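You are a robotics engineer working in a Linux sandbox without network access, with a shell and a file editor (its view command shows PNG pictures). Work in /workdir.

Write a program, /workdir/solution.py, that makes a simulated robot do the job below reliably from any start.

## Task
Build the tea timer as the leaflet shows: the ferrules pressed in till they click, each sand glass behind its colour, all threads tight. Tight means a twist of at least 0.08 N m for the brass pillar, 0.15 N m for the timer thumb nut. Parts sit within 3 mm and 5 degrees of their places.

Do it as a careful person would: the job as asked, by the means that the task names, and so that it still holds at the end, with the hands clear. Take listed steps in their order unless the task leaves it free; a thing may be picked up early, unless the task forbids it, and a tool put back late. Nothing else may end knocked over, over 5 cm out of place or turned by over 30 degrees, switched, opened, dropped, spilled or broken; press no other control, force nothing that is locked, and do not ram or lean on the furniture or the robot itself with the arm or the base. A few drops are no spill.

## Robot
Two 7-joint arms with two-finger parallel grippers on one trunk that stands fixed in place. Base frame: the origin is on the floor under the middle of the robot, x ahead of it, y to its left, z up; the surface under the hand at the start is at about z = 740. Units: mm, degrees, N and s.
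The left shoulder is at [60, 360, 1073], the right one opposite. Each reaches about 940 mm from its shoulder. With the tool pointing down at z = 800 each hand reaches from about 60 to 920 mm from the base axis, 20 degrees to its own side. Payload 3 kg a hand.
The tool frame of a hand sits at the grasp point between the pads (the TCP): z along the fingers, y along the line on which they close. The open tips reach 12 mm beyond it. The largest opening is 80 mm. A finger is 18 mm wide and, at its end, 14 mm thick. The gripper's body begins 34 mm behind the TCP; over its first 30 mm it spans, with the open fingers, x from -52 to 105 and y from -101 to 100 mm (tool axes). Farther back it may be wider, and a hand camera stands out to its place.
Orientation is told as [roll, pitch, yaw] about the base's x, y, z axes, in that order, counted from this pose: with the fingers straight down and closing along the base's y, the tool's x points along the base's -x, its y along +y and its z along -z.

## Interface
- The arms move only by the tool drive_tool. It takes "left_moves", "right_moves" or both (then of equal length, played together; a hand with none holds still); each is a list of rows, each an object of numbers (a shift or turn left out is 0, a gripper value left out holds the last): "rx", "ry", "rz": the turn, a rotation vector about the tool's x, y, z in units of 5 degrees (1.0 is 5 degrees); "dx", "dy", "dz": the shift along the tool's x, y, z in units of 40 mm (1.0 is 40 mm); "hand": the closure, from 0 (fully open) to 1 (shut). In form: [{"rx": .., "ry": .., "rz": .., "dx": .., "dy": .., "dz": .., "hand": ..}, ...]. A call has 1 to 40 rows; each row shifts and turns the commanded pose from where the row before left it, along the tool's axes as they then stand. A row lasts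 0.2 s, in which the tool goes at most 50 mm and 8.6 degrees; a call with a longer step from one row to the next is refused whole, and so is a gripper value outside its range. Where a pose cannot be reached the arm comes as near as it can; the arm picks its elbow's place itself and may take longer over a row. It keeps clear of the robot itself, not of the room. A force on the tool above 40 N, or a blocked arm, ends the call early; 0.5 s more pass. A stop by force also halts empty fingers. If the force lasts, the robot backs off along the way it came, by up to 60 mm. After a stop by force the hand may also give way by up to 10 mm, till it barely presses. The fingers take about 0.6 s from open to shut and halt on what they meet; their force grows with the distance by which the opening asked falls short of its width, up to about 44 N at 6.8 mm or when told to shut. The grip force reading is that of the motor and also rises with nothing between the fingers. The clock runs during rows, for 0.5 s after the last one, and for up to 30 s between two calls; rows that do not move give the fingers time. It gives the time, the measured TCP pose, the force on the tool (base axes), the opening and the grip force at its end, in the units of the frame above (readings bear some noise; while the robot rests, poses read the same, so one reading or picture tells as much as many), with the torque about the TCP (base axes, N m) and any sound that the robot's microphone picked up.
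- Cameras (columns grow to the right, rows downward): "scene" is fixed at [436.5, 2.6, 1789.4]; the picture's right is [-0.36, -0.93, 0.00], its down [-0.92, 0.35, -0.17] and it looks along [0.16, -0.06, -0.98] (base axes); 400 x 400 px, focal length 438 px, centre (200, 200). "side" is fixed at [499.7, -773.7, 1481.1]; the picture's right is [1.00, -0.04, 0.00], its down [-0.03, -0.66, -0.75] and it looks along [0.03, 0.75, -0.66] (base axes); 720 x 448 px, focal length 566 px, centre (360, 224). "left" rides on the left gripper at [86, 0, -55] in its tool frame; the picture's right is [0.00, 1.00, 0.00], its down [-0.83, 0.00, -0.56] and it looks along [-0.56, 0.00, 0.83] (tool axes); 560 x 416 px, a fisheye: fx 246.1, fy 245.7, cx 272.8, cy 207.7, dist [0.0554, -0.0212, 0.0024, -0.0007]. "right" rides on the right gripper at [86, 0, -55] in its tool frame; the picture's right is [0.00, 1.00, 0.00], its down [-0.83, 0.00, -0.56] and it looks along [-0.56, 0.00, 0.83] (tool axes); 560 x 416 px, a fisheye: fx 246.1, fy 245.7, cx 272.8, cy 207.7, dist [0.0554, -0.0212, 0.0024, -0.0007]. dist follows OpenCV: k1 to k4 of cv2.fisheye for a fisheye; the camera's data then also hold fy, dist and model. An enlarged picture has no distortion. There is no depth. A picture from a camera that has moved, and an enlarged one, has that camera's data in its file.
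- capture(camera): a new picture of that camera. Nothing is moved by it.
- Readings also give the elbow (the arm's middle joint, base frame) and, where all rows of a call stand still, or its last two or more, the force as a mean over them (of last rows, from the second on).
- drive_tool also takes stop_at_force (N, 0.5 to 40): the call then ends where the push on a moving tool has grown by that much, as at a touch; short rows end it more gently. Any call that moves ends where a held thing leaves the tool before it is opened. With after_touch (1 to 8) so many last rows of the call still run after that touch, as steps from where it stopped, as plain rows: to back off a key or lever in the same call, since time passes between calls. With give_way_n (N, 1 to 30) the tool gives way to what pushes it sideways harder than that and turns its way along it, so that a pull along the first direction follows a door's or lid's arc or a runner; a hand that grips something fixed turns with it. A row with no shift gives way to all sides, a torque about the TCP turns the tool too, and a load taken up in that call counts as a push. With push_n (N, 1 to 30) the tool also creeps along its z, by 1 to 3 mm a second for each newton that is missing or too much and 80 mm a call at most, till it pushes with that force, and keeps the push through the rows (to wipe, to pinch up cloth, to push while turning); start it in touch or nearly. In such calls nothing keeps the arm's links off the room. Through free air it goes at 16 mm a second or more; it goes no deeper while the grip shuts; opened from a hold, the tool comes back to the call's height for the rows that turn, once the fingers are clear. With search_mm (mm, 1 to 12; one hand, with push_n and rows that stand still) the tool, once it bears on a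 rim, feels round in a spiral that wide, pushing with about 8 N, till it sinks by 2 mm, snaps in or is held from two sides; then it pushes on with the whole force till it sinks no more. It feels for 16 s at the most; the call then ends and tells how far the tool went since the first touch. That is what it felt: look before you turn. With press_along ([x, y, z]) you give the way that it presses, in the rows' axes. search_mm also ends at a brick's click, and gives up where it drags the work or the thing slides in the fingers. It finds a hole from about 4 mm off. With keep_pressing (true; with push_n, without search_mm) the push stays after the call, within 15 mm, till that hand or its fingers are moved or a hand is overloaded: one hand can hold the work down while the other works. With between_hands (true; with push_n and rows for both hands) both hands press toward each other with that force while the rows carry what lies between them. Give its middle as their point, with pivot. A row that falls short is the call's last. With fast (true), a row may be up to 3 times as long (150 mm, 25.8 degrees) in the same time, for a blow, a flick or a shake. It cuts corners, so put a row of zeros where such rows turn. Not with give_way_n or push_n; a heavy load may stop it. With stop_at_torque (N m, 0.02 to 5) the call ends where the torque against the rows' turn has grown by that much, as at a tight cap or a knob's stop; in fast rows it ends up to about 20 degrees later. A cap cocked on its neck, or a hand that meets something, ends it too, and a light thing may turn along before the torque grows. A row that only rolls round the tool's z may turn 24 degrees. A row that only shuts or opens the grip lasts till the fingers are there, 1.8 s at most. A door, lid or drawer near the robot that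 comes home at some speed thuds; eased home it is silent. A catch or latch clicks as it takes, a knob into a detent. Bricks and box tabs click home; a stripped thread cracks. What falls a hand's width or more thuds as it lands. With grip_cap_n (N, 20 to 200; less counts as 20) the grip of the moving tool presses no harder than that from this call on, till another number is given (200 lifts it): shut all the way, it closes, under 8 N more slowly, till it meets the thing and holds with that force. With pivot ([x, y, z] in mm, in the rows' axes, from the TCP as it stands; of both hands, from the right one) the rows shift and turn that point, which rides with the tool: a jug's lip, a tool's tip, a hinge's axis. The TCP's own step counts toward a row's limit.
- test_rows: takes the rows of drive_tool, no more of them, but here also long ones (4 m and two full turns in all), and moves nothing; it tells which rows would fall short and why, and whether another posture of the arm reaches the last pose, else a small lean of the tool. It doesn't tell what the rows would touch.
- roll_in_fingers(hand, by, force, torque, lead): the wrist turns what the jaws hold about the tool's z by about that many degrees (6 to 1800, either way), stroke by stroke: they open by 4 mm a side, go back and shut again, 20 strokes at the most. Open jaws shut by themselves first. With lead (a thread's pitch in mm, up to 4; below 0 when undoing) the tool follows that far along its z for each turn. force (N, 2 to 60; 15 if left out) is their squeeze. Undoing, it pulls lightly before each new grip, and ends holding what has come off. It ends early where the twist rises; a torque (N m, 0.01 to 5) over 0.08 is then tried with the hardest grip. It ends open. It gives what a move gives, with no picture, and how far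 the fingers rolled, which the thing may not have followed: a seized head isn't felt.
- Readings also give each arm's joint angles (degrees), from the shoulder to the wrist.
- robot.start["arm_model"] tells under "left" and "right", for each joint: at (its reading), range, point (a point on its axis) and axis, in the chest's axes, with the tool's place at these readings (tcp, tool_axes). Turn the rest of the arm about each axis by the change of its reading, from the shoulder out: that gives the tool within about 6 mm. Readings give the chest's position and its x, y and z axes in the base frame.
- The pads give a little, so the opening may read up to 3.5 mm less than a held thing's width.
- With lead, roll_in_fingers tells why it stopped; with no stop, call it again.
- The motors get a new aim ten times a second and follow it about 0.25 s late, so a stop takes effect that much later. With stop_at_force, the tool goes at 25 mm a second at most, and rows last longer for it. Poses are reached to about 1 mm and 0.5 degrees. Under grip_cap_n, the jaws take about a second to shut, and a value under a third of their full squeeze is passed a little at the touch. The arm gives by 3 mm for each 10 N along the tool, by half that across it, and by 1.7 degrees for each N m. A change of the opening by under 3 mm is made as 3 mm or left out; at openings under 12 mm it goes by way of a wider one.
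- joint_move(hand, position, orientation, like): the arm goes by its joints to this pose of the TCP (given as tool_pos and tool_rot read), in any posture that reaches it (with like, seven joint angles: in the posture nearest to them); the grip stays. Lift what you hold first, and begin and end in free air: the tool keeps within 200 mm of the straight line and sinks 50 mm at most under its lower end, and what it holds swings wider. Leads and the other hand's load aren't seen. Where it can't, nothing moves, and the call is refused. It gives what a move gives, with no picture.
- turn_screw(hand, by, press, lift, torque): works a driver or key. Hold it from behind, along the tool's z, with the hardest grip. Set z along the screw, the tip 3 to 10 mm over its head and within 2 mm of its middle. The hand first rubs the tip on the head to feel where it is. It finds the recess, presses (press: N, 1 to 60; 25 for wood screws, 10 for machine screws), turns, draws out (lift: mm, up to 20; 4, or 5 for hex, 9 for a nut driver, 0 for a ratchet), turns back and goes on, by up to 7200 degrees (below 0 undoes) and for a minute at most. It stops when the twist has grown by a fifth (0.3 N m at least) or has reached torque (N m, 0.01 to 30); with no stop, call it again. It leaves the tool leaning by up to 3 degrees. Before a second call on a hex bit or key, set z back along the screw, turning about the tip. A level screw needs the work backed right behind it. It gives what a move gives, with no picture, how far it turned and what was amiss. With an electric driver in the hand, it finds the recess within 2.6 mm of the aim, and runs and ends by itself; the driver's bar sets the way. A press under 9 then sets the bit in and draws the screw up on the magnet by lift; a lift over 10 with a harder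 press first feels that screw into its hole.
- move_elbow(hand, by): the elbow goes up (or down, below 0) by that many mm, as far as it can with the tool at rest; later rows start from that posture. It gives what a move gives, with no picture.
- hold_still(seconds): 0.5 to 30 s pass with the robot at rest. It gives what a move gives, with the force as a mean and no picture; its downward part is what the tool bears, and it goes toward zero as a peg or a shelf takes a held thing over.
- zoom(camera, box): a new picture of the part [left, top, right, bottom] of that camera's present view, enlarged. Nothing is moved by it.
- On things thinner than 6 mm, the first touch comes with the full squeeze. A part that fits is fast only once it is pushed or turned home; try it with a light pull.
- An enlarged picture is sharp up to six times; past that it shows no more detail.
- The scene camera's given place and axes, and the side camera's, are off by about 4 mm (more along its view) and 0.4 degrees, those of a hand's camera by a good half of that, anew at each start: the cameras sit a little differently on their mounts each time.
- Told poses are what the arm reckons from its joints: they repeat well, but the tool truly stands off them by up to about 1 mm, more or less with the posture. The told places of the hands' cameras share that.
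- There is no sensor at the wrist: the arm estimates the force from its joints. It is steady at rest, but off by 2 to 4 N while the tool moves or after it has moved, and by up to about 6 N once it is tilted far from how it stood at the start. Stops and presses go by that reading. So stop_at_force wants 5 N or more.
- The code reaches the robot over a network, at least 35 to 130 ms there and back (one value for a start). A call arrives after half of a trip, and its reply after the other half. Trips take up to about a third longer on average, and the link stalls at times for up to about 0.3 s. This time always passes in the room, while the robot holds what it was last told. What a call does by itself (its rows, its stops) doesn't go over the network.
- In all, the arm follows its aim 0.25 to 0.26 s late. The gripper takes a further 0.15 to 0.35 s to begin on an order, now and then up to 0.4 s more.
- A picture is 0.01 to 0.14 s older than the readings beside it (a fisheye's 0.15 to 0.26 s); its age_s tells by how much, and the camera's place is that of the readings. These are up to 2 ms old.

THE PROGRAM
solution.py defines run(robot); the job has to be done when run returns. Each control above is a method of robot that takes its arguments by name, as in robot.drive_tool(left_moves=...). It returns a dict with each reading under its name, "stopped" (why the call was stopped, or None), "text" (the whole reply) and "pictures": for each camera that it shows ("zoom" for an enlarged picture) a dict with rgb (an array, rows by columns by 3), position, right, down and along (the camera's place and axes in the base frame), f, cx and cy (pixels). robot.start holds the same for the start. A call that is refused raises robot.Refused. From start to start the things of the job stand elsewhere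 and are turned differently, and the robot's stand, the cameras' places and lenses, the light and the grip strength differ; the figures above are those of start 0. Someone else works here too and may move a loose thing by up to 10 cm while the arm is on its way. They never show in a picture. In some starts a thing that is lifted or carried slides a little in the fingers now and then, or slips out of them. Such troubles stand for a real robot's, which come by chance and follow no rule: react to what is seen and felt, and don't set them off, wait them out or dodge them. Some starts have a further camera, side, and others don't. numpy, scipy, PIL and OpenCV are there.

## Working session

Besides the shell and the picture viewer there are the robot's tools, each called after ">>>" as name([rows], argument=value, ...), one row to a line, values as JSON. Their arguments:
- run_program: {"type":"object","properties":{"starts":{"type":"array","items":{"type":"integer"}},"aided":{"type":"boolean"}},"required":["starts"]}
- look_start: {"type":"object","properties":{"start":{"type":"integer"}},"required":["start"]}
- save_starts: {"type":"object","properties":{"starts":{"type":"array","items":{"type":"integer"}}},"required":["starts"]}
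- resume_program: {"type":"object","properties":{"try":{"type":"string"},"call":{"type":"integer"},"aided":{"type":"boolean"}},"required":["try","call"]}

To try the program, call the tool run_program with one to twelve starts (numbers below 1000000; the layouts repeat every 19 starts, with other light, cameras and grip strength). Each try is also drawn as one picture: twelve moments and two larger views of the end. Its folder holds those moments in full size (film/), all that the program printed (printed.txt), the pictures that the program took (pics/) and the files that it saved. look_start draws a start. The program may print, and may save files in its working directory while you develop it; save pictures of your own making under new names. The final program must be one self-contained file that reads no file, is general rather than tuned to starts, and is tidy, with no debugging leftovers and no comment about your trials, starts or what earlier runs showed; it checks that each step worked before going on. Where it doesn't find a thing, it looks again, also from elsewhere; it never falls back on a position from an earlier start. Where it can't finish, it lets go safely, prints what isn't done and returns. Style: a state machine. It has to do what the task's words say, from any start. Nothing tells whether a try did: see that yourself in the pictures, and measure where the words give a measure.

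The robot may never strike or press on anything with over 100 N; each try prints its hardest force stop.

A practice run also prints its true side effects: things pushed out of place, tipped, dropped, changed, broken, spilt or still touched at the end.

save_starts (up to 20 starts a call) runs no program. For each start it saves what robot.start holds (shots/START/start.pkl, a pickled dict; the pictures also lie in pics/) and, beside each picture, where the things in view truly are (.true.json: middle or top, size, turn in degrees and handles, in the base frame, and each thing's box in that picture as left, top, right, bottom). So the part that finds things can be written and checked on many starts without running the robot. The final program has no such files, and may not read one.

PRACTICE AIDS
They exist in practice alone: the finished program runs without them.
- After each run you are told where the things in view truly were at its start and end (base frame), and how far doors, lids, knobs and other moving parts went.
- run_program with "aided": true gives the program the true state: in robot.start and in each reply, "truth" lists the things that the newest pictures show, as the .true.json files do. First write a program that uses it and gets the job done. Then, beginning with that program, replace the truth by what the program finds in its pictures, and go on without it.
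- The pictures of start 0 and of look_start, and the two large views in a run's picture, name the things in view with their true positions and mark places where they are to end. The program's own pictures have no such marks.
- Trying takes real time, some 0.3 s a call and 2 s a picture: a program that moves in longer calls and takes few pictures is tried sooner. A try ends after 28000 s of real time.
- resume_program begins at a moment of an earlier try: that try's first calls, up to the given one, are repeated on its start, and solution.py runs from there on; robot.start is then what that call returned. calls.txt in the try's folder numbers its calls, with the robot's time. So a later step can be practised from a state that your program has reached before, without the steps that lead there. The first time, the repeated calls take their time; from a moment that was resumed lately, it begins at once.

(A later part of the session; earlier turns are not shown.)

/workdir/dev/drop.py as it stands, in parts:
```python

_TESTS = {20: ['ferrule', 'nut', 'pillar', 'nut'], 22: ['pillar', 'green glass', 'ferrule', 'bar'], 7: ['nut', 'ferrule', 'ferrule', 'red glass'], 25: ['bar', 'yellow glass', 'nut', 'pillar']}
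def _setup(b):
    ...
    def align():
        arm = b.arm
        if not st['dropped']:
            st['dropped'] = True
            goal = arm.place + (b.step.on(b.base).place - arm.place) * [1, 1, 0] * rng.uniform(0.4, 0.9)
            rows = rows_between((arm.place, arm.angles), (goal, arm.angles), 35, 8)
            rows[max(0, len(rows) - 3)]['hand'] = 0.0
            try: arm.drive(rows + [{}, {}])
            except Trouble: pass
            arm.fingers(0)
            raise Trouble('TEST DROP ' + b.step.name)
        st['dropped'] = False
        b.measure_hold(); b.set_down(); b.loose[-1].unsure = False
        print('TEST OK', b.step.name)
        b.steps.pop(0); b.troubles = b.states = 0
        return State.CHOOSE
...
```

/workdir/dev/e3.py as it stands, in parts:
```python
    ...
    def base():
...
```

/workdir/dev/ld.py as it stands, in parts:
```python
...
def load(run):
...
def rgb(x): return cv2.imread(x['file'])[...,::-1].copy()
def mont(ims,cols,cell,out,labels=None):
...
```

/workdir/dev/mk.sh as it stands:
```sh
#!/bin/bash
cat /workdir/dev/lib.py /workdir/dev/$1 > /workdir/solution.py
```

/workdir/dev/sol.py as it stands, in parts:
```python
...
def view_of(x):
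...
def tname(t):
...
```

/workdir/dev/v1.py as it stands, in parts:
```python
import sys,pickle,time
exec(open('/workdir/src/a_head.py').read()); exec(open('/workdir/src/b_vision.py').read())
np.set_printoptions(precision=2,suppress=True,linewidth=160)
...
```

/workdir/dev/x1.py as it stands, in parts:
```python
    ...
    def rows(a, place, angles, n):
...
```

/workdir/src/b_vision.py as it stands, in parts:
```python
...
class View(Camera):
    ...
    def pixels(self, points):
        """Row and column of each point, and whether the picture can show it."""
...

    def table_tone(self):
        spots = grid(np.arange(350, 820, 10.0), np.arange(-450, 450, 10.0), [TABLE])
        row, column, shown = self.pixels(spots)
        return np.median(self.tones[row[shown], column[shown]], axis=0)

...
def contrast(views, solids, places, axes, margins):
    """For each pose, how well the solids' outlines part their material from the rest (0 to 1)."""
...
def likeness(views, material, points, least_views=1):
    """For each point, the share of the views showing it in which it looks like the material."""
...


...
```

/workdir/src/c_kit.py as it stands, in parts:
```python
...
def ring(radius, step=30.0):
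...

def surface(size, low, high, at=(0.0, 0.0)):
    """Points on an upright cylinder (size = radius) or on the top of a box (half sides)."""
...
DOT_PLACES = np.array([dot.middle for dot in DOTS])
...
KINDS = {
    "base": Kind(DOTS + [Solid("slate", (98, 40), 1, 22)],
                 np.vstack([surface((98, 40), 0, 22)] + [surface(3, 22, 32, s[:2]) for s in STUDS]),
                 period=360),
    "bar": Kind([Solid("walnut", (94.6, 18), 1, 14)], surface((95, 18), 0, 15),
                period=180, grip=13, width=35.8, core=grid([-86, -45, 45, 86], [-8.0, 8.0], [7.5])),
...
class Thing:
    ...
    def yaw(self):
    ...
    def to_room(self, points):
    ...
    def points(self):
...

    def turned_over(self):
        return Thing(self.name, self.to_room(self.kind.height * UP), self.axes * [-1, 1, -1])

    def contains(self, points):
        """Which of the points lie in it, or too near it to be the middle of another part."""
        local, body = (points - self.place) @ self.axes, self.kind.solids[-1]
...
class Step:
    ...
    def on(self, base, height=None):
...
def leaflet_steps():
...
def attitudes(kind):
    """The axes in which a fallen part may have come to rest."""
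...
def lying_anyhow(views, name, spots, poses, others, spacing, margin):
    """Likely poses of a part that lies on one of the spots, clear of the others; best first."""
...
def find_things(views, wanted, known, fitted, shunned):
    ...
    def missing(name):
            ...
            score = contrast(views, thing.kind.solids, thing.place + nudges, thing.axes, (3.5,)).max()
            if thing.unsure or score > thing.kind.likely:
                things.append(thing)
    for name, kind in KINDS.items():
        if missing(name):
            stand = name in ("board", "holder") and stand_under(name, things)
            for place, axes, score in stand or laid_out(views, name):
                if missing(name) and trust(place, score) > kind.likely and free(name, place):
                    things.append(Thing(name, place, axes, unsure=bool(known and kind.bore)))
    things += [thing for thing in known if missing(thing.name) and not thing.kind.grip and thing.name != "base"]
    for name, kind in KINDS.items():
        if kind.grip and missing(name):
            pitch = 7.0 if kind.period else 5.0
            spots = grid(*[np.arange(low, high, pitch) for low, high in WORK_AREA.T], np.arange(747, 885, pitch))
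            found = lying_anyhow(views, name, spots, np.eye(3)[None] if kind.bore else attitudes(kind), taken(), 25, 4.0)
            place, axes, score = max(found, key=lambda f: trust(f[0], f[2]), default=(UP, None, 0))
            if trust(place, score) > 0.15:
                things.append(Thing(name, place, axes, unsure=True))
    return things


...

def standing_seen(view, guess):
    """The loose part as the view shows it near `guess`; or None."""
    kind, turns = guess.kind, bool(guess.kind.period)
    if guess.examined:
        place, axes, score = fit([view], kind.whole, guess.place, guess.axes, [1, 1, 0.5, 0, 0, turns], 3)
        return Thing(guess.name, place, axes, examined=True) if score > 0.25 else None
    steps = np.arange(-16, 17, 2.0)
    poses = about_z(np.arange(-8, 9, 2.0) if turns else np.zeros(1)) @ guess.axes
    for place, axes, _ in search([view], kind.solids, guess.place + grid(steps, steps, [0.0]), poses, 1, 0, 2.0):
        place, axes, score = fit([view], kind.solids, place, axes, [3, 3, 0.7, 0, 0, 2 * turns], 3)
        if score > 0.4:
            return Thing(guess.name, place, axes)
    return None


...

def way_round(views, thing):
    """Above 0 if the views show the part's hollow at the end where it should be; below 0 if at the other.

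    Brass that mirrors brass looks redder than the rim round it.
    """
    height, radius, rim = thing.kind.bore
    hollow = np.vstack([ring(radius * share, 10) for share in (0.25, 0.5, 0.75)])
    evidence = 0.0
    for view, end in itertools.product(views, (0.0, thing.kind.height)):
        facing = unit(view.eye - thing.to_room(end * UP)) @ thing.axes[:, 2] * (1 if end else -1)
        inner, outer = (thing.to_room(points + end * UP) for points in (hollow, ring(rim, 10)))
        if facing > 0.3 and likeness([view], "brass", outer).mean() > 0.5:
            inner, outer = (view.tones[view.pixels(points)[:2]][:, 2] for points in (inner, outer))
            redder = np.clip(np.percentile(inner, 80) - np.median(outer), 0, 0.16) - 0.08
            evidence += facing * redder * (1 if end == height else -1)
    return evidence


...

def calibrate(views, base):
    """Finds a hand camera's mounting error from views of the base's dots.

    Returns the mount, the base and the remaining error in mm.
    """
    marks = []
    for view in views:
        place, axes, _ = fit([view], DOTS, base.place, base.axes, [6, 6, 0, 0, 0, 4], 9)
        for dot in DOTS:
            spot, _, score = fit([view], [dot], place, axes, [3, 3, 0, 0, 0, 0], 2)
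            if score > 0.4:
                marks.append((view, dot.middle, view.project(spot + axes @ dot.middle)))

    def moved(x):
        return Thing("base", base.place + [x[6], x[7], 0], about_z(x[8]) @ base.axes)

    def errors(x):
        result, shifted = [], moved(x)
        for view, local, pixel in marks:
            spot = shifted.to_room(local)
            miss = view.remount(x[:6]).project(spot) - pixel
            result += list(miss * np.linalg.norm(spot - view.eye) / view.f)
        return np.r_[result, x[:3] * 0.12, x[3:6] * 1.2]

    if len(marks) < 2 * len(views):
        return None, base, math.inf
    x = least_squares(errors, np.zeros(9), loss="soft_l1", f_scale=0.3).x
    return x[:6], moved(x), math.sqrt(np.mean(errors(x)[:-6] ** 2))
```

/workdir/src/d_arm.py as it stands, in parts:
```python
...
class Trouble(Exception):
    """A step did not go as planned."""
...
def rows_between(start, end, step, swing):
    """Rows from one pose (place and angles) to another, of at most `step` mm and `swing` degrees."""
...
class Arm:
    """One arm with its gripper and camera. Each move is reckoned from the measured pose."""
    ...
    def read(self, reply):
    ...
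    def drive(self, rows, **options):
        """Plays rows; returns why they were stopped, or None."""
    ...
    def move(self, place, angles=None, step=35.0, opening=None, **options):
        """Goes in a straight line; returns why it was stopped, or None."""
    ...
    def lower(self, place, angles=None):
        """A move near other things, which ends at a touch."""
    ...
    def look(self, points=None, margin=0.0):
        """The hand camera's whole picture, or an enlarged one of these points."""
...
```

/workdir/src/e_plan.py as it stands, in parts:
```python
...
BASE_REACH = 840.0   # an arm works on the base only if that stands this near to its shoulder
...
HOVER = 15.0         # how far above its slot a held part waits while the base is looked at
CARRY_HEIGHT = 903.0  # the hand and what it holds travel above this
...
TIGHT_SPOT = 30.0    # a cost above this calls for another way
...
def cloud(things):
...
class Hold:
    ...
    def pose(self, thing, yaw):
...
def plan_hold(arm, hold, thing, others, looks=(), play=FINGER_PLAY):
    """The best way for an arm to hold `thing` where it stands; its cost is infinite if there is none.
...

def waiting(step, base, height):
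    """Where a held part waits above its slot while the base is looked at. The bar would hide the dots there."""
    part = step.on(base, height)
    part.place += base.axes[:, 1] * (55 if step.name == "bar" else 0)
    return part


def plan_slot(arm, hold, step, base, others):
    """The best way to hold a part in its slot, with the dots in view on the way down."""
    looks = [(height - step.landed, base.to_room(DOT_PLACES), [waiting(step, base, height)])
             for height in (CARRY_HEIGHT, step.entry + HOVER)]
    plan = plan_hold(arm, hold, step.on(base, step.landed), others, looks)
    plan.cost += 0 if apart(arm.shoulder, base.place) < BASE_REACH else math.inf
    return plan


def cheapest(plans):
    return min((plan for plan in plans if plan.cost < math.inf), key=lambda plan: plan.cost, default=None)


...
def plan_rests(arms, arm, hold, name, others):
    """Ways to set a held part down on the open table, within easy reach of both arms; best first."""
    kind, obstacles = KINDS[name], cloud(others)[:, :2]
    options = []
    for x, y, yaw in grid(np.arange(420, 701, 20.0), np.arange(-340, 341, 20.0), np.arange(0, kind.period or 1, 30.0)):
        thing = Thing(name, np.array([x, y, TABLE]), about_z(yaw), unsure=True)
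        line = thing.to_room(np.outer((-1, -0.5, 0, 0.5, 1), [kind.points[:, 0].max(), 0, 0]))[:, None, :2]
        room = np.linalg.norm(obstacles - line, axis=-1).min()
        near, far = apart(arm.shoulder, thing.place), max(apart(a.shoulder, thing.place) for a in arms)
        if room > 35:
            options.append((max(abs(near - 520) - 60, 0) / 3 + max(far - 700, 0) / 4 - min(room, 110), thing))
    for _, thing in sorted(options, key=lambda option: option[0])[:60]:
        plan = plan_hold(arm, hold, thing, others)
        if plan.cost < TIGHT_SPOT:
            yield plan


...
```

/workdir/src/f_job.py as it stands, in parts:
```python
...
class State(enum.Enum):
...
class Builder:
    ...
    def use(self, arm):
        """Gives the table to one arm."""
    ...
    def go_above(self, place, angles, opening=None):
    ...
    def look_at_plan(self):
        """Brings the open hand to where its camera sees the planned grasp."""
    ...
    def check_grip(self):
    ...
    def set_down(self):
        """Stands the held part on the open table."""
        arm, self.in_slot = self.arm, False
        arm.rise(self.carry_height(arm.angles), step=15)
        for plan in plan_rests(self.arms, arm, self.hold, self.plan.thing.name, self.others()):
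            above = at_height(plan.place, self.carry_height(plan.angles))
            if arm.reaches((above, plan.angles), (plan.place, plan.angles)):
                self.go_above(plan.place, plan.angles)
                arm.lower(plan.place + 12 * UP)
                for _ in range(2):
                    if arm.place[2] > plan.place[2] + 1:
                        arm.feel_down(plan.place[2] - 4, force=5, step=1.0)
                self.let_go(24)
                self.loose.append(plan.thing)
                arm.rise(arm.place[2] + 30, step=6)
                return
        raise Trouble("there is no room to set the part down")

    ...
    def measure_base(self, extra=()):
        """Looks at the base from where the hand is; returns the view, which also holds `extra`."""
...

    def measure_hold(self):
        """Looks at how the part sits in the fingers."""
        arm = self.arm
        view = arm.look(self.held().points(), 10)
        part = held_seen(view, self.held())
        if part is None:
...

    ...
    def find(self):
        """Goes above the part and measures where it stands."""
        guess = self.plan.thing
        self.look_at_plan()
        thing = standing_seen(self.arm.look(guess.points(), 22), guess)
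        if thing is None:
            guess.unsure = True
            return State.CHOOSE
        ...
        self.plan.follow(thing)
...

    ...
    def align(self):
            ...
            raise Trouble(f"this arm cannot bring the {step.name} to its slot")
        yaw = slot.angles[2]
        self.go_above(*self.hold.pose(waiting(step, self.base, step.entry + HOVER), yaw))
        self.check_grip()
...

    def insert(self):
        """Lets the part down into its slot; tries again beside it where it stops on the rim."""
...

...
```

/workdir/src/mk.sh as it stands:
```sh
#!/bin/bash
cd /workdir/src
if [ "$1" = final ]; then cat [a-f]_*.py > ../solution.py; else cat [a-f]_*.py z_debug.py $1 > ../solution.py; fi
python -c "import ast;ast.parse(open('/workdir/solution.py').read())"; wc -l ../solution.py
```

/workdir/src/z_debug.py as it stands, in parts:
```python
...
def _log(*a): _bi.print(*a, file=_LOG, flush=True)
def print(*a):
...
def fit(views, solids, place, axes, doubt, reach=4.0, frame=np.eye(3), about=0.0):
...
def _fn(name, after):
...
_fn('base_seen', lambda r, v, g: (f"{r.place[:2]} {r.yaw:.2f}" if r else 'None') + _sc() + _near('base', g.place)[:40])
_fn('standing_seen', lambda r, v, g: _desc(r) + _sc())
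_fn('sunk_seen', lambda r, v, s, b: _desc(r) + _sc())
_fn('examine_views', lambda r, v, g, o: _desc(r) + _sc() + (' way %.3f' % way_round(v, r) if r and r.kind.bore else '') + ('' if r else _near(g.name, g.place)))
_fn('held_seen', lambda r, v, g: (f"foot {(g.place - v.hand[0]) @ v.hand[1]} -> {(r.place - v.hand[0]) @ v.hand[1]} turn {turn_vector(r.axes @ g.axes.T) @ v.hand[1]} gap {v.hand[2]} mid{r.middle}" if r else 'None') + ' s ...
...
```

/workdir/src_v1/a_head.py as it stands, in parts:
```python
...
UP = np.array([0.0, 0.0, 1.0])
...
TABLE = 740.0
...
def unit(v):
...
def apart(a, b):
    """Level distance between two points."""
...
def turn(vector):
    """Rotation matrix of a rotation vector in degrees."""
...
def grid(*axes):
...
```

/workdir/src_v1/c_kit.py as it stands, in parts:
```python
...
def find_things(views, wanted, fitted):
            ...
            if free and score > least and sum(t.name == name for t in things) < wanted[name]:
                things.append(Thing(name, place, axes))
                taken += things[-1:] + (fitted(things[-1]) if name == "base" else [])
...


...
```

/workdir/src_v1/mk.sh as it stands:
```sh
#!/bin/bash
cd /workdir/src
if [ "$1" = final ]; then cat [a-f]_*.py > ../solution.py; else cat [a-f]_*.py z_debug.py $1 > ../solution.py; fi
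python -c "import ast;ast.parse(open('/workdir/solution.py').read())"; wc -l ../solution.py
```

View /workdir/view/a.png

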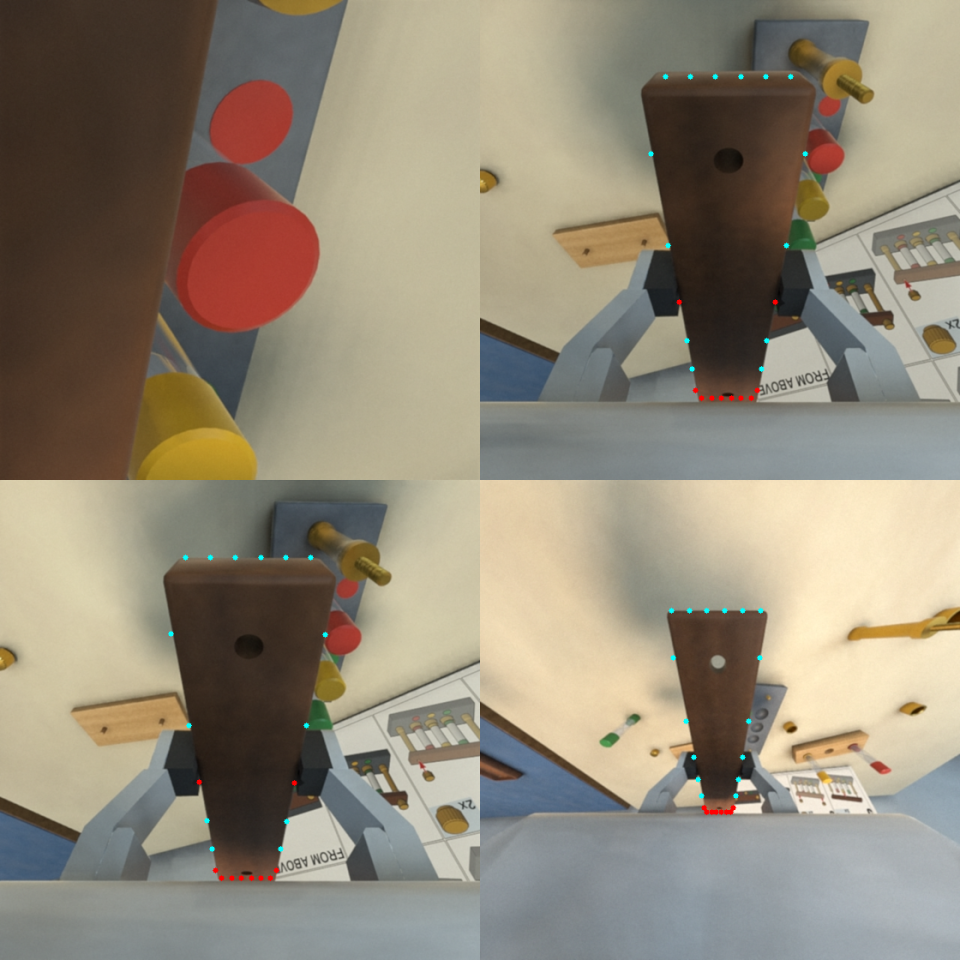

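```bash
cd /workdir; cat > dev/log.sh <<'E'
#!/bin/bash
sed -E 's/ +/ /g; s/_seen//; s/\[ /[/g; s/ TRUE\[([-0-9]+)\.0, ([-0-9]+)\.0, ([-0-9]+)\.0\]/ T(\1,\2,\3)/; s/ z[0-9.]+ yaw[-0-9.]+ tilt/ t/; s/ lean 0 hd [-0-9.]+//; s/([0-9]{3}\.[0-9])[0-9]/\1/g; s/stopped in row [0-9]+ \([a-z]+ hand\): //; s/\(the readings[^[]*//' /workdir/runs/$1/log.txt
E
for s in 20 22; do dev/log.sh 016_start$s | grep -E 'examine_views|lift|set_down|>>|test_rows|TOUCH|cpu|survey' | sed -E 's/survey:.* ([a-z ]+\([^(]*\?\))/survey: \1/; s/survey: base.*/survey/' | cut -c1-170; done
```

```text
 #23 30s survey
>> align: TEST DROP ferrule
 #113 185s survey: ferru(522,49,749,l0?) leafl(960,-100)
 #125 examine_views: ferrule mid[522.2 47.88 749.1] z740.1 T(522,49,749) t0 sc0.88 way 0.244
 #142 248 drive p[420.0, 59.5, 759.9] F[-0.6, -0.1, -2.9] gap 26.0 TOUCH row 16 
 #144 252s set_down: [420. 60. 740.] [0. -1.3 70.1]
>> TEST OK ferrule
>> grasp: the part slipped out of the right hand
 #181 307s survey: nut(514,-311,748,l0?) leafl(960,-100)
 #193 examine_views: nut mid[514.6 -310.3 751.1] z742.7 T(514,-310,748) t0 sc0.83 way 0.205
>> align: TEST DROP nut
 #230 387s survey: nut(474,-214,748,l0?) leafl(960,-100)
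 #242 examine_views: nut mid[475.8 -213.0 746.9] z738.4 T(476,-212,748) t0 sc0.82 way 0.212
 #260 453 drive p[500.4, 179.9, 754.3] F[1.8, -1.8, -1.0] gap 21.0 TOUCH row 15 
 #262 455s set_down: [500. 180. 740.] [0.2 0.2 -40.1]
>> TEST OK nut
>> align: TEST DROP pillar
 #300 514s survey
 #316 548 drive p[518.5, -261.0, 832.3] F[-0.9, 0.0, -1.2] gap 16.5 TOUCH row 12 
 #317 549 drive p[518.6, -261.0, 832.3] F[-1.9, -0.4, -0.9] gap 16.5 TOUCH row 4 
 #319 552s set_down: [520. -260. 740.] [-0.5 3.2 35.1]
>> TEST OK pillar
>> align: TEST DROP nut
 #357 613s survey: nut(459,29,748,l0?) leafl(960,-100)
 #369 examine_views: nut mid[460.3 29.25 751.9] z743.4 T(460,30,748) t0 sc0.84 way 0.200
 #384 670 drive p[500.5, 180.8, 758.9] F[0.9, -1.4, -0.5] gap 20.8 TOUCH row 11 
 #385 671 drive p[500.5, 181.0, 759.0] F[-0.3, -0.4, -0.2] gap 20.8 TOUCH row 3 
 #387 674s set_down: [500. 180. 740.] [-0.2 -0.2 -40. ]
>> TEST OK nut
>> the tea timer is built
>> END t=682 undone 0 surveys 6 mem 248MB
 #23 33s survey
>> align: TEST DROP pillar
 #112 175s survey
 #128 213 drive p[419.9, 117.3, 832.5] F[-0.1, 2.0, -0.5] gap 16.7 TOUCH row 13 
 #129 214 drive p[420.1, 117.4, 832.5] F[0.1, 1.6, -0.4] gap 16.7 TOUCH row 5 
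 #131 217s set_down: [420. 120. 740.] [1. 2.7 75.1]
>> TEST OK pillar
>> align: TEST DROP green glass
 #169 279s survey: green(659,83,752,l90?) cpu12
 #181 examine_views: green glass mid[653.1 38.33 750.2] z750.2 lean 90 hd -100.5 T(654,37,750) t90 sc0.58
 #188 327s lift: left cost 46 at [646.4 1.95 763.8] [0. 39.98 -100.5 ] gap 18.6
 test_rows: left hand would fall short: row 5 (row 5: joint 5 at its end (1 is at the shoulder); short by 9.0 mm and 0.0 degrees; no clear posture reaches the last pose f
 test_rows: left hand would fall short: row 5 (row 5: joint 5 at its end (1 is at the shoulder); short by 20.0 mm and 0.0 degrees; no clear posture reaches the last pose 
 #197 346 drive p[447.8, 264.6, 821.6] F[1.4, -1.2, -1.2] gap 18.6 TOUCH row 16 
 #199 349s set_down: [460. 260. 740.] [0.4 -49.4 -20.5]
 #212 examine_views: green glass mid[459.8 261.5 785.1] z740.1 T(460,261,785) t0 sc0.67
 #229 412 drive p[521.0, -320.2, 821.5] F[-0.8, 0.2, 0.3] gap 19.7 TOUCH row 15 
 #231 415s set_down: [520. -320. 740.] [-0.3 -0.2 24.6]
>> TEST OK green glass
>> align: TEST DROP ferrule
 #269 473s survey: ferru(532,134,749,l0?) leafl(910,80)
 #281 examine_views: ferrule mid[532.3 131.5 749.3] z740.3 T(533,131,749) t0 sc0.87 way 0.251
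 #298 537 drive p[420.6, 239.4, 760.7] F[0.7, 0.2, 0.9] gap 26.2 TOUCH row 14 
 #300 540s set_down: [420. 240. 740.] [0.1 -0.8 65.1]
>> TEST OK ferrule
>> align: TEST DROP bar
 #338 601s survey
 #353 639 drive p[420.0, -161.0, 752.2] F[0.3, 0.3, -0.5] gap 35.6 TOUCH row 15 
 #355 642s set_down: [420. -160. 740.] [-0.4 -0.1 -30.1]
>> TEST OK bar
>> the tea timer is built
>> END t=653 undone 0 surveys 5 mem 275MB
```

```bash
cd /workdir; cat > dev/b2.py <<'E'
exec(open('/workdir/dev/sol.py').read())
V=load('016_start22'); ims=[];L=[]
for x in V:
    if x['caller']=='look_round' and 169<x['n']<=212:
        im=rgb(x); h=im.shape[0]; ims.append(im[h//6:-h//6,h//6:-h//6]); L.append(x['n'])
mont(ims,4,250,'a.png',L); print(len(ims))
E
python dev/b2.py
```

```text
8
```

View /workdir/view/a.png

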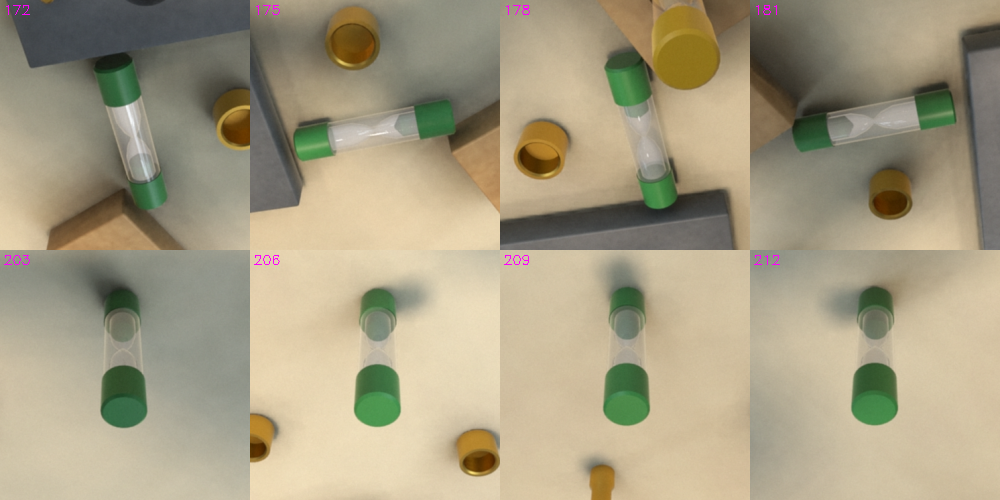

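```bash
cd /workdir/src; python - <<'E'
s=open('c_kit.py').read()
def rep(a,b,n=1):
    global s
    assert s.count(a)>=1,a
    s=s.replace(a,b)
rep('''    things += [thing for thing in known if missing(thing.name) and not thing.kind.grip and thing.name != "base"]
''','''    things += [thing for thing in known if missing(thing.name) and not thing.kind.grip and thing.name != "base"]
    for thing in things:
        if known and thing not in known and thing.kind.grip and not thing.kind.period:
            thing.unsure = not any(t.name == thing.kind.stand and t.contains(thing.place[None] - 3 * UP) for t in things)
''')
rep("things.append(Thing(name, place, axes, unsure=bool(known and kind.bore)))","things.append(Thing(name, place, axes))")
rep('''    def turned_over(self):
        return Thing(self.name, self.to_room(self.kind.height * UP), self.axes * [-1, 1, -1])
''','''    def turned_over(self):
        """The same thing with its ends swapped, and its thickest piece where it was."""
        span = 2 * self.kind.whole[0].middle[2] if self.kind.bore else self.kind.height
        return Thing(self.name, self.to_room(span * UP), self.axes * [-1, 1, -1])
''')
a=s.index('def way_round('); b=s.index('def calibrate(')
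s=s[:a]+'''def hollow_end(views, thing):
    """Above 0 if the views show the part's hollow at the end where it should be; below 0 if at the other.

    Brass that mirrors brass looks redder than the rim round it.
    """
    height, radius, rim = thing.kind.bore
    hollow = np.vstack([ring(radius * share, 10) for share in (0.25, 0.5, 0.75)])
    evidence = 0.0
    for view, end in itertools.product(views, (0.0, thing.kind.height)):
        facing = unit(view.eye - thing.to_room(end * UP)) @ thing.axes[:, 2] * (1 if end else -1)
        inner, outer = (thing.to_room(points + end * UP) for points in (hollow, ring(rim, 10)))
        if facing > 0.3 and likeness([view], "brass", outer).mean() > 0.5:
            inner, outer = (view.tones_at(points)[:, 2] for points in (inner, outer))
            redder = np.clip(np.percentile(inner, 80) - np.median(outer), 0, 0.16) - 0.08
            evidence += facing * redder * (1 if end == height else -1)
    return evidence


def sand_end(views, thing):
    """Above 0 if the views show a glass's sand, which is tinted like its caps, next to its foot."""
    evidence = 0.0
    for view in views:
        if abs(unit(view.eye - thing.middle) @ thing.axes[:, 2]) < 0.5:
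            cap, low, high = (np.median(view.tones_at(thing.to_room(surface(2, z - 2, z + 2))), 0)[1:]
                              for z in (10, 27, 63))
            evidence += (low - high) @ unit(cap - high)
    return evidence


def upside_down(views, thing):
    """Whether a fitted outline has the part's ends mixed up."""
    if thing.name == "pillar":
        return False
    evidence = hollow_end(views, thing) if thing.kind.bore else sand_end(views, thing) if thing.kind.slender else 0
    return evidence < 0 if evidence else thing.lean > 90


def examine_views(views, guess, others):
    """The part that close views from all round show near `guess`, in whatever pose; or None."""
    def fitted(name, place, axes, reach):
        kind = KINDS[name]
        doubt = [3, 3, 3, 10, 10, 5 * bool(kind.period)]
        place, axes, score = fit(views, kind.whole, place, axes, doubt, reach, axes, kind.height / 2)
        thing = Thing(name, place, axes)
        return score * (not any(other.contains(thing.middle[None]) for other in others)), thing

    steps = np.arange(-guess.kind.range, guess.kind.range + 1, 3.0)
    spots, fits = guess.middle + grid(steps, steps, steps), []
    for name in [name for name, kind in KINDS.items() if kind.bore] if guess.kind.bore else [guess.name]:
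        found = lying_anyhow(views, name, spots, attitudes(KINDS[name]), others, 3, 2.5)
        fits += [fitted(name, place, axes, 5) for place, axes, _ in found + [(guess.place, guess.axes, 0)]]
    score, best = max(fits, key=lambda result: result[0])
    if score < 0.35:
        return None
    if upside_down(views, best):
        best = best.turned_over()
        best = fitted(best.name, best.place, best.axes, 2)[1]
    middle = best.middle
    if not best.kind.period:
        best.axes = turn(best.lean * (best.lean > 5) * unit(np.cross(UP, best.axes[:, 2]) + 1e-9))
    best.place = middle - best.kind.height / 2 * best.axes[:, 2]
    clearance = best.points()[:, 2].min() - TABLE
    best.place[2] -= clearance * (clearance < 3)
    best.examined = True
    return best


'''+s[b:]
rep('''def standing_seen(''','''def glasses_seen(view, base):
    """Whether the view shows the glasses' caps where they are if the base has not been moved."""
    caps = [contrast([view], step.on(base).kind.solids, step.on(base).place[None], base.axes, (3.0,))[0]
            for step in leaflet_steps() if step.name.endswith("glass")]
    return sorted(caps)[1] > 0.2


def standing_seen(''')
open('c_kit.py','w').write(s)

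s=open('b_vision.py').read()
rep('''    def table_tone(self):''','''    def tones_at(self, points):
        return self.tones[self.pixels(points)[:2]]

    def table_tone(self):''')
open('b_vision.py','w').write(s)

s=open('e_plan.py').read()
a=s.index('def waiting('); b=s.index('def cheapest(')
s=s[:a]+'''def plan_slot(arm, hold, step, base, others):
    """The best way to hold a part in its slot, with the dots in view on the way down."""
    looks = [(height - step.landed, base.to_room(DOT_PLACES), [step.on(base, height)] * (step.name != "bar"))
             for height in (CARRY_HEIGHT, step.entry + HOVER)]
    plan = plan_hold(arm, hold, step.on(base, step.landed), others, looks)
    plan.cost += 0 if apart(arm.shoulder, base.place) < BASE_REACH else math.inf
    return plan


'''+s[b:]
rep('''    for _, thing in sorted(options, key=lambda option: option[0])[:60]:
        plan = plan_hold(arm, hold, thing, others)
        if plan.cost < TIGHT_SPOT:
            yield plan
''','''    for spare, (_, thing) in itertools.product((3, 12, 30), sorted(options, key=lambda option: option[0])[:40]):
        plan = plan_hold(arm, hold, Thing(name, thing.place + spare * UP, thing.axes), others)
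        if plan.cost < TIGHT_SPOT:
            plan.thing, plan.place = thing, plan.place - spare * UP
            yield plan, spare
''')
rep('''    """Ways to set a held part down on the open table, within easy reach of both arms; best first."""
''','''    """Ways to set a held part down on the open table, within easy reach of both arms; best first.

    With each comes a height above the table down to which the hand is sure to stay clear.
    """
''')
open('e_plan.py','w').write(s)

s=open('f_job.py').read()
rep("for plan in plan_rests(","for plan, spare in plan_rests(")
rep("arm.lower(plan.place + 12 * UP)\n","arm.lower(plan.place + (spare + 9) * UP)\n")
rep('''        guess = self.plan.thing
        self.look_at_plan()
''','''        guess = self.plan.thing
        if guess.name == "bar":
            self.sight_base()
        self.look_at_plan()
''')
rep('''    def measure_hold(self):''','''    def sight_base(self):
        """Measures the base from above the slot with the hand still empty, for a part that will hide the dots."""
        slot = plan_slot(self.plan.arm, self.plan.hold, self.step, self.base, self.others())
        if slot.cost < math.inf:
            self.use(slot.arm)
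            self.go_above(slot.place, slot.angles, slot.opening)
            self.measure_base()

    def measure_hold(self):''')
a=s.index("        yaw = slot.angles[2]\n"); b=s.index("    def insert(")
s=s[:a]+'''        above, self.plan.angles = step.on(self.base, CARRY_HEIGHT), slot.angles
        if step.name == "bar":
            across = self.base.axes[:, 1]
            above.place += math.copysign(70, (arm.shoulder - above.place) @ across) * across
        self.go_above(*self.hold.pose(above, slot.angles[2]))
        self.check_grip()
        if step.name != "bar":
            self.measure_base()
        elif not glasses_seen(arm.look(cloud(self.fitted())), self.base):
            raise Trouble("the base is not where it was")
        self.measure_hold()
        self.in_slot = True
        if step.name != "bar":
            arm.lower(*self.hold.pose(step.on(self.base, step.entry + HOVER), slot.angles[2]))
            self.measure_base()
        return State.INSERT

'''+s[b:]
open('f_job.py','w').write(s)

s=open('z_debug.py').read()
rep("(' way %.3f' % way_round(v, r) if r and r.kind.bore else '')","(' way %.3f' % (hollow_end(v, r) if r.kind.bore else sand_end(v, r)) if r and r.name not in ('bar', 'pillar') else '')")
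rep("_fn('standing_seen'","""_fn('glasses_seen', lambda r, v, b: f"{r} {[round(float(contrast([v], s.on(b).kind.solids, s.on(b).place[None], b.axes, (3.0,))[0]), 2) for s in leaflet_steps()[5:8]]}")
_lower = Arm.lower
def _lw(self, place, angles=None):
    p0 = self.place; _lower(self, place, angles)
    if _sys._getframe(1).f_code.co_name == 'bring': _log(f'      asked {place - p0} got {self.place - p0} ang {self.angles - self.aim_angles}')
Arm.lower = _lw
_fn('standing_seen'""")
open('z_debug.py','w').write(s)

s=open('../dev/drop.py').read()
rep("{20: ['ferrule', 'nut', 'pillar', 'nut'], 22: ['pillar', 'green glass', 'ferrule', 'bar'], 7: ['nut', 'ferrule', 'ferrule', 'red glass'], 25: ['bar', 'yellow glass', 'nut', 'pillar']}",
    "{20: ['ferrule', 'nut', 'pillar', 'nut', 'yellow glass'], 22: ['pillar', 'red glass', 'ferrule', 'bar', 'nut'], 7: ['nut', 'ferrule', 'ferrule', 'red glass', 'ferrule'], 25: ['bar', 'yellow glass', 'nut', 'pillar', 'ferrule']}")
rep("""            rows = rows_between((arm.place, arm.angles), (goal, arm.angles), 35, 8)
            rows[max(0, len(rows) - 3)]['hand'] = 0.0
            try: arm.drive(rows + [{}, {}])
""","""            tilt = 15 if b.step.name == 'bar' else rng.uniform(25, 45) if KINDS[b.step.name].slender else rng.uniform(45, 65)
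            arm.move(goal + 30 * UP, arm.angles + [0, tilt, 0])
            try: arm.drive([{'hand': 0.0}, {}, {}])
""")
open('../dev/drop.py','w').write(s)
E
cd ..; cat >> dev/sol.py <<'E'
def thing_of(t): return Thing(t[0],t[1],t[2],*t[3:])
def examines(run):
    X=[x for x in load(run) if x['state']=='examine']
    for i in range(0,len(X)-3,4):
        xs=X[i:i+4]; g=thing_of(xs[0]['stray'])
        T=[t for x in xs for t in x['truth'] if tname(t)==g.name]
        yield xs[-1]['n'],[view_of(x) for x in xs],g,[thing_of(t) for t in xs[0]['things']],min(T,key=lambda t:apart(t['centre'],g.middle),default=None)
E
cat > dev/ex1.py <<'E'
exec(open('/workdir/dev/sol.py').read())
import time
for run in sys.argv[1:]:
    for n,views,g,others,T in examines(run):
        t0=time.time(); r=examine_views(views,g,others)
        print(run,n,g.name,r and (r.name,r.middle.round(1),round(r.lean),round(float(hollow_end(views,r) if r.kind.bore else sand_end(views,r)),3)),T and (T['centre'],T['tilt']),'%.1fs'%(time.time()-t0))
E
python dev/ex1.py 016_start20 016_start22
```

```text
016_start20 125 ferrule ('ferrule', array([522.3,  47.9, 749. ]), 0, 0.235) ([522.0, 49.0, 749.0], 0) 3.9s
016_start20 193 nut ('nut', array([ 514.6, -310.3,  748.5]), 0, 0.177) ([514.0, -310.0, 748.0], 0) 4.5s
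016_start20 242 nut ('nut', array([ 475.8, -213. ,  748.5]), 0, 0.223) ([476.0, -212.0, 748.0], 0) 3.1s
016_start20 369 nut ('nut', array([460.3,  29.2, 748.5]), 0, 0.17) ([460.0, 30.0, 748.0], 0) 2.8s
016_start22 181 green glass ('green glass', array([653.2,  38.4, 749.9]), 90, 0.136) ([654.0, 37.0, 750.0], 90) 0.8s
016_start22 212 green glass ('green glass', array([459.9, 261.6, 785. ]), 0, 0.0) ([460.0, 261.0, 785.0], 0) 1.1s
016_start22 281 ferrule ('ferrule', array([532.3, 131.5, 749. ]), 0, 0.249) ([533.0, 131.0, 749.0], 0) 3.3s
```

```bash
cd /workdir; src/mk.sh ../dev/drop.py
```

```text
1772 ../solution.py
```

>>> run_program(starts=[2,20,7,25], aided=true)

```text
start 2: the program ran to its end; ended at 1349 s after 513 calls; force stops 2, the hardest at 40 N; side effects: none; picture: runs/017_start2/film.png
truly, at the start (base frame, mm): timer base middle [732.0, -83.0, 756.0], turned 149.0 degrees; green sand glass middle [762.0, 198.0, 791.0], turned -115.0 degrees; yellow sand glass middle [739.0, 148.0, 791.0], turned -115.0 degrees; red sand glass middle [786.0, 248.0, 791.0], turned -115.0 degrees; walnut bar middle [484.0, -185.0, 747.0], turned -21.0 degrees; brass pillar middle [767.0, -298.0, 804.0], turned -109.0 degrees; timer thumb nut middle [493.0, -62.0, 748.0], turned -18.0 degrees; brass pillar middle [741.0, -373.0, 804.0], turned -109.0 degrees; timer thumb nut middle [605.0, -384.0, 748.0], turned -118.0 degrees; brass ferrule middle [535.0, -2.0, 749.0], turned -126.0 degrees; brass ferrule middle [506.0, 151.0, 749.0], turned 89.0 degrees; brass ferrule middle [636.0, 86.0, 749.0], turned -70.0 degrees; pillar board middle [754.0, -335.0, 750.0], turned -109.0 degrees; glass holder middle [762.0, 198.0, 752.0], turned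 -115.0 degrees
truly, at the end (base frame, mm): timer base middle [732.0, -84.0, 756.0], turned 150.0 degrees; green sand glass middle [760.0, -108.0, 804.0], turned -65.0 degrees; yellow sand glass middle [729.0, -90.0, 804.0], turned -139.0 degrees; red sand glass middle [697.0, -71.0, 804.0], turned -120.0 degrees; walnut bar middle [729.0, -90.0, 852.0], turned -30.0 degrees; brass pillar middle [796.0, -128.0, 816.0], turned -94.0 degrees; timer thumb nut middle [796.0, -128.0, 867.0], turned -117.0 degrees; brass pillar middle [661.0, -50.0, 816.0], turned -76.0 degrees; timer thumb nut middle [661.0, -50.0, 867.0], turned 179.0 degrees; brass ferrule middle [697.0, -71.0, 764.0], turned 138.0 degrees; brass ferrule middle [761.0, -108.0, 764.0], turned -164.0 degrees; brass ferrule middle [729.0, -89.0, 764.0], turned 167.0 degrees
#510 the tea timer is built
#513 END t=1349 undone 0 surveys 1 mem 226MB

start 20: the program ran to its end; ended at 1305 s after 754 calls; force stops 0; side effects: none; picture: runs/017_start20/film.png
truly, at the start (base frame, mm): timer base middle [505.0, -101.0, 756.0], turned 0.0 degrees; green sand glass middle [734.0, 99.0, 791.0], turned -100.0 degrees; yellow sand glass middle [725.0, 45.0, 791.0], turned -100.0 degrees; red sand glass middle [743.0, 153.0, 791.0], turned -100.0 degrees; walnut bar middle [749.0, -89.0, 747.0], turned -178.0 degrees; brass pillar middle [763.0, -234.0, 804.0], turned -88.0 degrees; timer thumb nut middle [637.0, -164.0, 748.0], turned 90.0 degrees; brass pillar middle [766.0, -314.0, 804.0], turned -88.0 degrees; timer thumb nut middle [513.0, -310.0, 748.0], turned 158.0 degrees; brass ferrule middle [672.0, -24.0, 749.0], turned -133.0 degrees; brass ferrule middle [542.0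, 140.0, 749.0], turned -169.0 degrees; brass ferrule middle [653.0, 276.0, 749.0], turned -87.0 degrees; glass holder middle [734.0, 99.0, 752.0], turned -100.0 degrees; pillar board middle [764.0, -274.0, 750.0], turned -88.0 degrees
truly, at the end (base frame, mm): timer base middle [505.0, -101.0, 756.0], turned 0.0 degrees; green sand glass middle [734.0, 99.0, 791.0], turned -100.0 degrees; yellow sand glass middle [725.0, 45.0, 791.0], turned -100.0 degrees; red sand glass middle [743.0, 153.0, 791.0], turned -100.0 degrees; walnut bar middle [754.0, -88.0, 747.0], turned 180.0 degrees; brass pillar middle [633.0, -111.0, 749.0], turned 165.0 degrees; timer thumb nut middle [639.0, -165.0, 748.0], turned 90.0 degrees; brass pillar middle [766.0, -314.0, 804.0], turned -88.0 degrees; timer thumb nut middle [521.0, -258.0, 748.0], turned -42.0 degrees; brass ferrule middle [672.0, -24.0, 749.0], turned -133.0 degrees; brass ferrule middle [420.0, 60.0, 749.0], turned -167.0 degrees; brass ferrule middle [653.0, 276.0, 749.0], turned -87.0 degrees
#88 align: TEST DROP ferrule
#172 TEST OK ferrule
#185 align: TEST DROP nut
#234 grasp: the part slipped out of the left hand
#310 grasp: the part slipped out of the right hand
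#367 TEST OK nut
#380 align: TEST DROP pillar
#417 rescue: the fallen pillar cannot be reached
#454 rescue: the fallen pillar cannot be reached
#491 rescue: the fallen pillar cannot be reached
#528 rescue: the fallen pillar cannot be reached
#565 rescue: the fallen pillar cannot be reached
#602 rescue: the fallen pillar cannot be reached
#639 rescue: the fallen pillar cannot be reached
#676 rescue: the fallen pillar cannot be reached
#713 rescue: the fallen pillar cannot be reached
#750 rescue: the fallen pillar cannot be reached
#750 not done: pillar, nut, yellow glass
#754 END t=1305 undone 3 surveys 15 mem 283MB

start 7: the program ran to its end; ended at 1808 s after 1005 calls; force stops 0; side effects: none; picture: runs/017_start7/film.png
truly, at the start (base frame, mm): timer base middle [630.0, 76.0, 756.0], turned -86.0 degrees; green sand glass middle [661.0, 369.0, 791.0], turned -104.0 degrees; yellow sand glass middle [648.0, 315.0, 791.0], turned -104.0 degrees; red sand glass middle [674.0, 422.0, 791.0], turned -104.0 degrees; walnut bar middle [433.0, -17.0, 747.0], turned -16.0 degrees; brass pillar middle [751.0, 18.0, 804.0], turned -102.0 degrees; timer thumb nut middle [641.0, 246.0, 748.0], turned -75.0 degrees; brass pillar middle [734.0, -61.0, 804.0], turned -102.0 degrees; timer thumb nut middle [489.0, 101.0, 748.0], turned -17.0 degrees; brass ferrule middle [478.0, 161.0, 749.0], turned -46.0 degrees; brass ferrule middle [521.0, 265.0, 749.0], turned 124.0 degrees; brass ferrule middle [468.0, 358.0, 749.0], turned -89.0 degrees; pillar board middle [742.0, -21.0, 750.0], turned -102.0 degrees; leaflet middle [919.0, 50.0, 873.0], turned -91.0 degrees; glass holder middle [661.0, 369.0, 752.0], turned -104.0 degrees
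truly, at the end (base frame, mm): timer base middle [630.0, 76.0, 756.0], turned -86.0 degrees; green sand glass middle [661.0, 369.0, 791.0], turned -104.0 degrees; yellow sand glass middle [648.0, 315.0, 791.0], turned -104.0 degrees; red sand glass middle [608.0, 197.0, 750.0], turned 121.0 degrees; walnut bar middle [432.0, -20.0, 747.0], turned -18.0 degrees; brass pillar middle [751.0, 18.0, 804.0], turned -102.0 degrees; timer thumb nut middle [641.0, 246.0, 748.0], turned -75.0 degrees; brass pillar middle [734.0, -61.0, 804.0], turned -102.0 degrees; timer thumb nut middle [420.0, -161.0, 748.0], turned -97.0 degrees; brass ferrule middle [475.0, 156.0, 749.0], turned -45.0 degrees; brass ferrule middle [521.0, 265.0, 749.0], turned 124.0 degrees; brass ferrule middle [579.0, -159.0, 749.0], turned 163.0 degrees; caddy middle [450.0, -780.0, 775.0], turned 0.0 degrees; glass holder middle [661.0, 369.0, 752.0], turned -104.0 degrees; honey middle [420.0, -865.0, 768.0], turned -20.0 degrees
#88 align: TEST DROP nut
#190 grasp: the part slipped out of the left hand
#276 TEST OK nut
#289 align: TEST DROP ferrule
#338 examine: no nut lies where one was thought to be
#384 grasp: the part slipped out of the right hand
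#440 TEST OK ferrule
#454 align: TEST DROP ferrule
#556 grasp: the part slipped out of the right hand
#615 TEST OK ferrule
#629 align: TEST DROP red glass
#666 rescue: the fallen red glass cannot be reached
#703 examine: no red glass lies where one was thought to be
#740 examine: no red glass lies where one was thought to be
#777 examine: no red glass lies where one was thought to be
#814 examine: no red glass lies where one was thought to be
#851 rescue: the fallen red glass cannot be reached
#888 examine: no red glass lies where one was thought to be
#926 rescue: the fallen red glass cannot be reached
#964 rescue: the fallen red glass cannot be reached
#1001 examine: no red glass lies where one was thought to be
#1001 not done: red glass, ferrule
#1005 END t=1808 undone 2 surveys 18 mem 286MB

start 25: the program ran to its end; ended at 756 s after 467 calls; force stops 0; side effects: none; picture: runs/017_start25/film.png
truly, at the start (base frame, mm): timer base middle [723.0, -75.0, 756.0], turned 76.0 degrees; green sand glass middle [719.0, 157.0, 791.0], turned -98.0 degrees; yellow sand glass middle [711.0, 103.0, 791.0], turned -98.0 degrees; red sand glass middle [726.0, 212.0, 791.0], turned -98.0 degrees; walnut bar middle [526.0, -196.0, 747.0], turned -50.0 degrees; brass pillar middle [764.0, -242.0, 804.0], turned -74.0 degrees; timer thumb nut middle [636.0, -215.0, 748.0], turned 168.0 degrees; brass pillar middle [786.0, -319.0, 804.0], turned -74.0 degrees; timer thumb nut middle [621.0, -405.0, 748.0], turned 90.0 degrees; brass ferrule middle [534.0, -39.0, 749.0], turned -128.0 degrees; brass ferrule middle [603.0, 100.0, 749.0], turned -82.0 degrees; brass ferrule middle [565.0, 174.0, 749.0], turned 155.0 degrees; glass holder middle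 [719.0, 157.0, 752.0], turned -98.0 degrees; pillar board middle [775.0, -280.0, 750.0], turned -74.0 degrees
truly, at the end (base frame, mm): timer base middle [723.0, -75.0, 756.0], turned 76.0 degrees; green sand glass middle [719.0, 157.0, 791.0], turned -98.0 degrees; yellow sand glass middle [711.0, 103.0, 791.0], turned -98.0 degrees; red sand glass middle [726.0, 212.0, 791.0], turned -98.0 degrees; walnut bar middle [639.0, -141.0, 758.0], turned -66.0 degrees; brass pillar middle [764.0, -242.0, 804.0], turned -74.0 degrees; timer thumb nut middle [635.0, -215.0, 748.0], turned 168.0 degrees; brass pillar middle [786.0, -319.0, 804.0], turned -74.0 degrees; timer thumb nut middle [621.0, -405.0, 748.0], turned 90.0 degrees; brass ferrule middle [534.0, -39.0, 749.0], turned -128.0 degrees; brass ferrule middle [603.0, 100.0, 749.0], turned -82.0 degrees; brass ferrule middle [565.0, 174.0, 749.0], turned 155.0 degrees
#91 align: TEST DROP bar
#126 grasp: the bar is not in the fingers
#165 examine: no bar lies where one was thought to be
#210 examine: no bar lies where one was thought to be
#247 examine: no bar lies where one was thought to be
#283 examine: no bar lies where one was thought to be
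#319 examine: no bar lies where one was thought to be
#355 examine: no bar lies where one was thought to be
#391 examine: no bar lies where one was thought to be
#427 examine: no bar lies where one was thought to be
#463 examine: no bar lies where one was thought to be
#463 not done: bar, yellow glass, nut, pillar, ferrule
#467 END t=756 undone 5 surveys 11 mem 249MB
```

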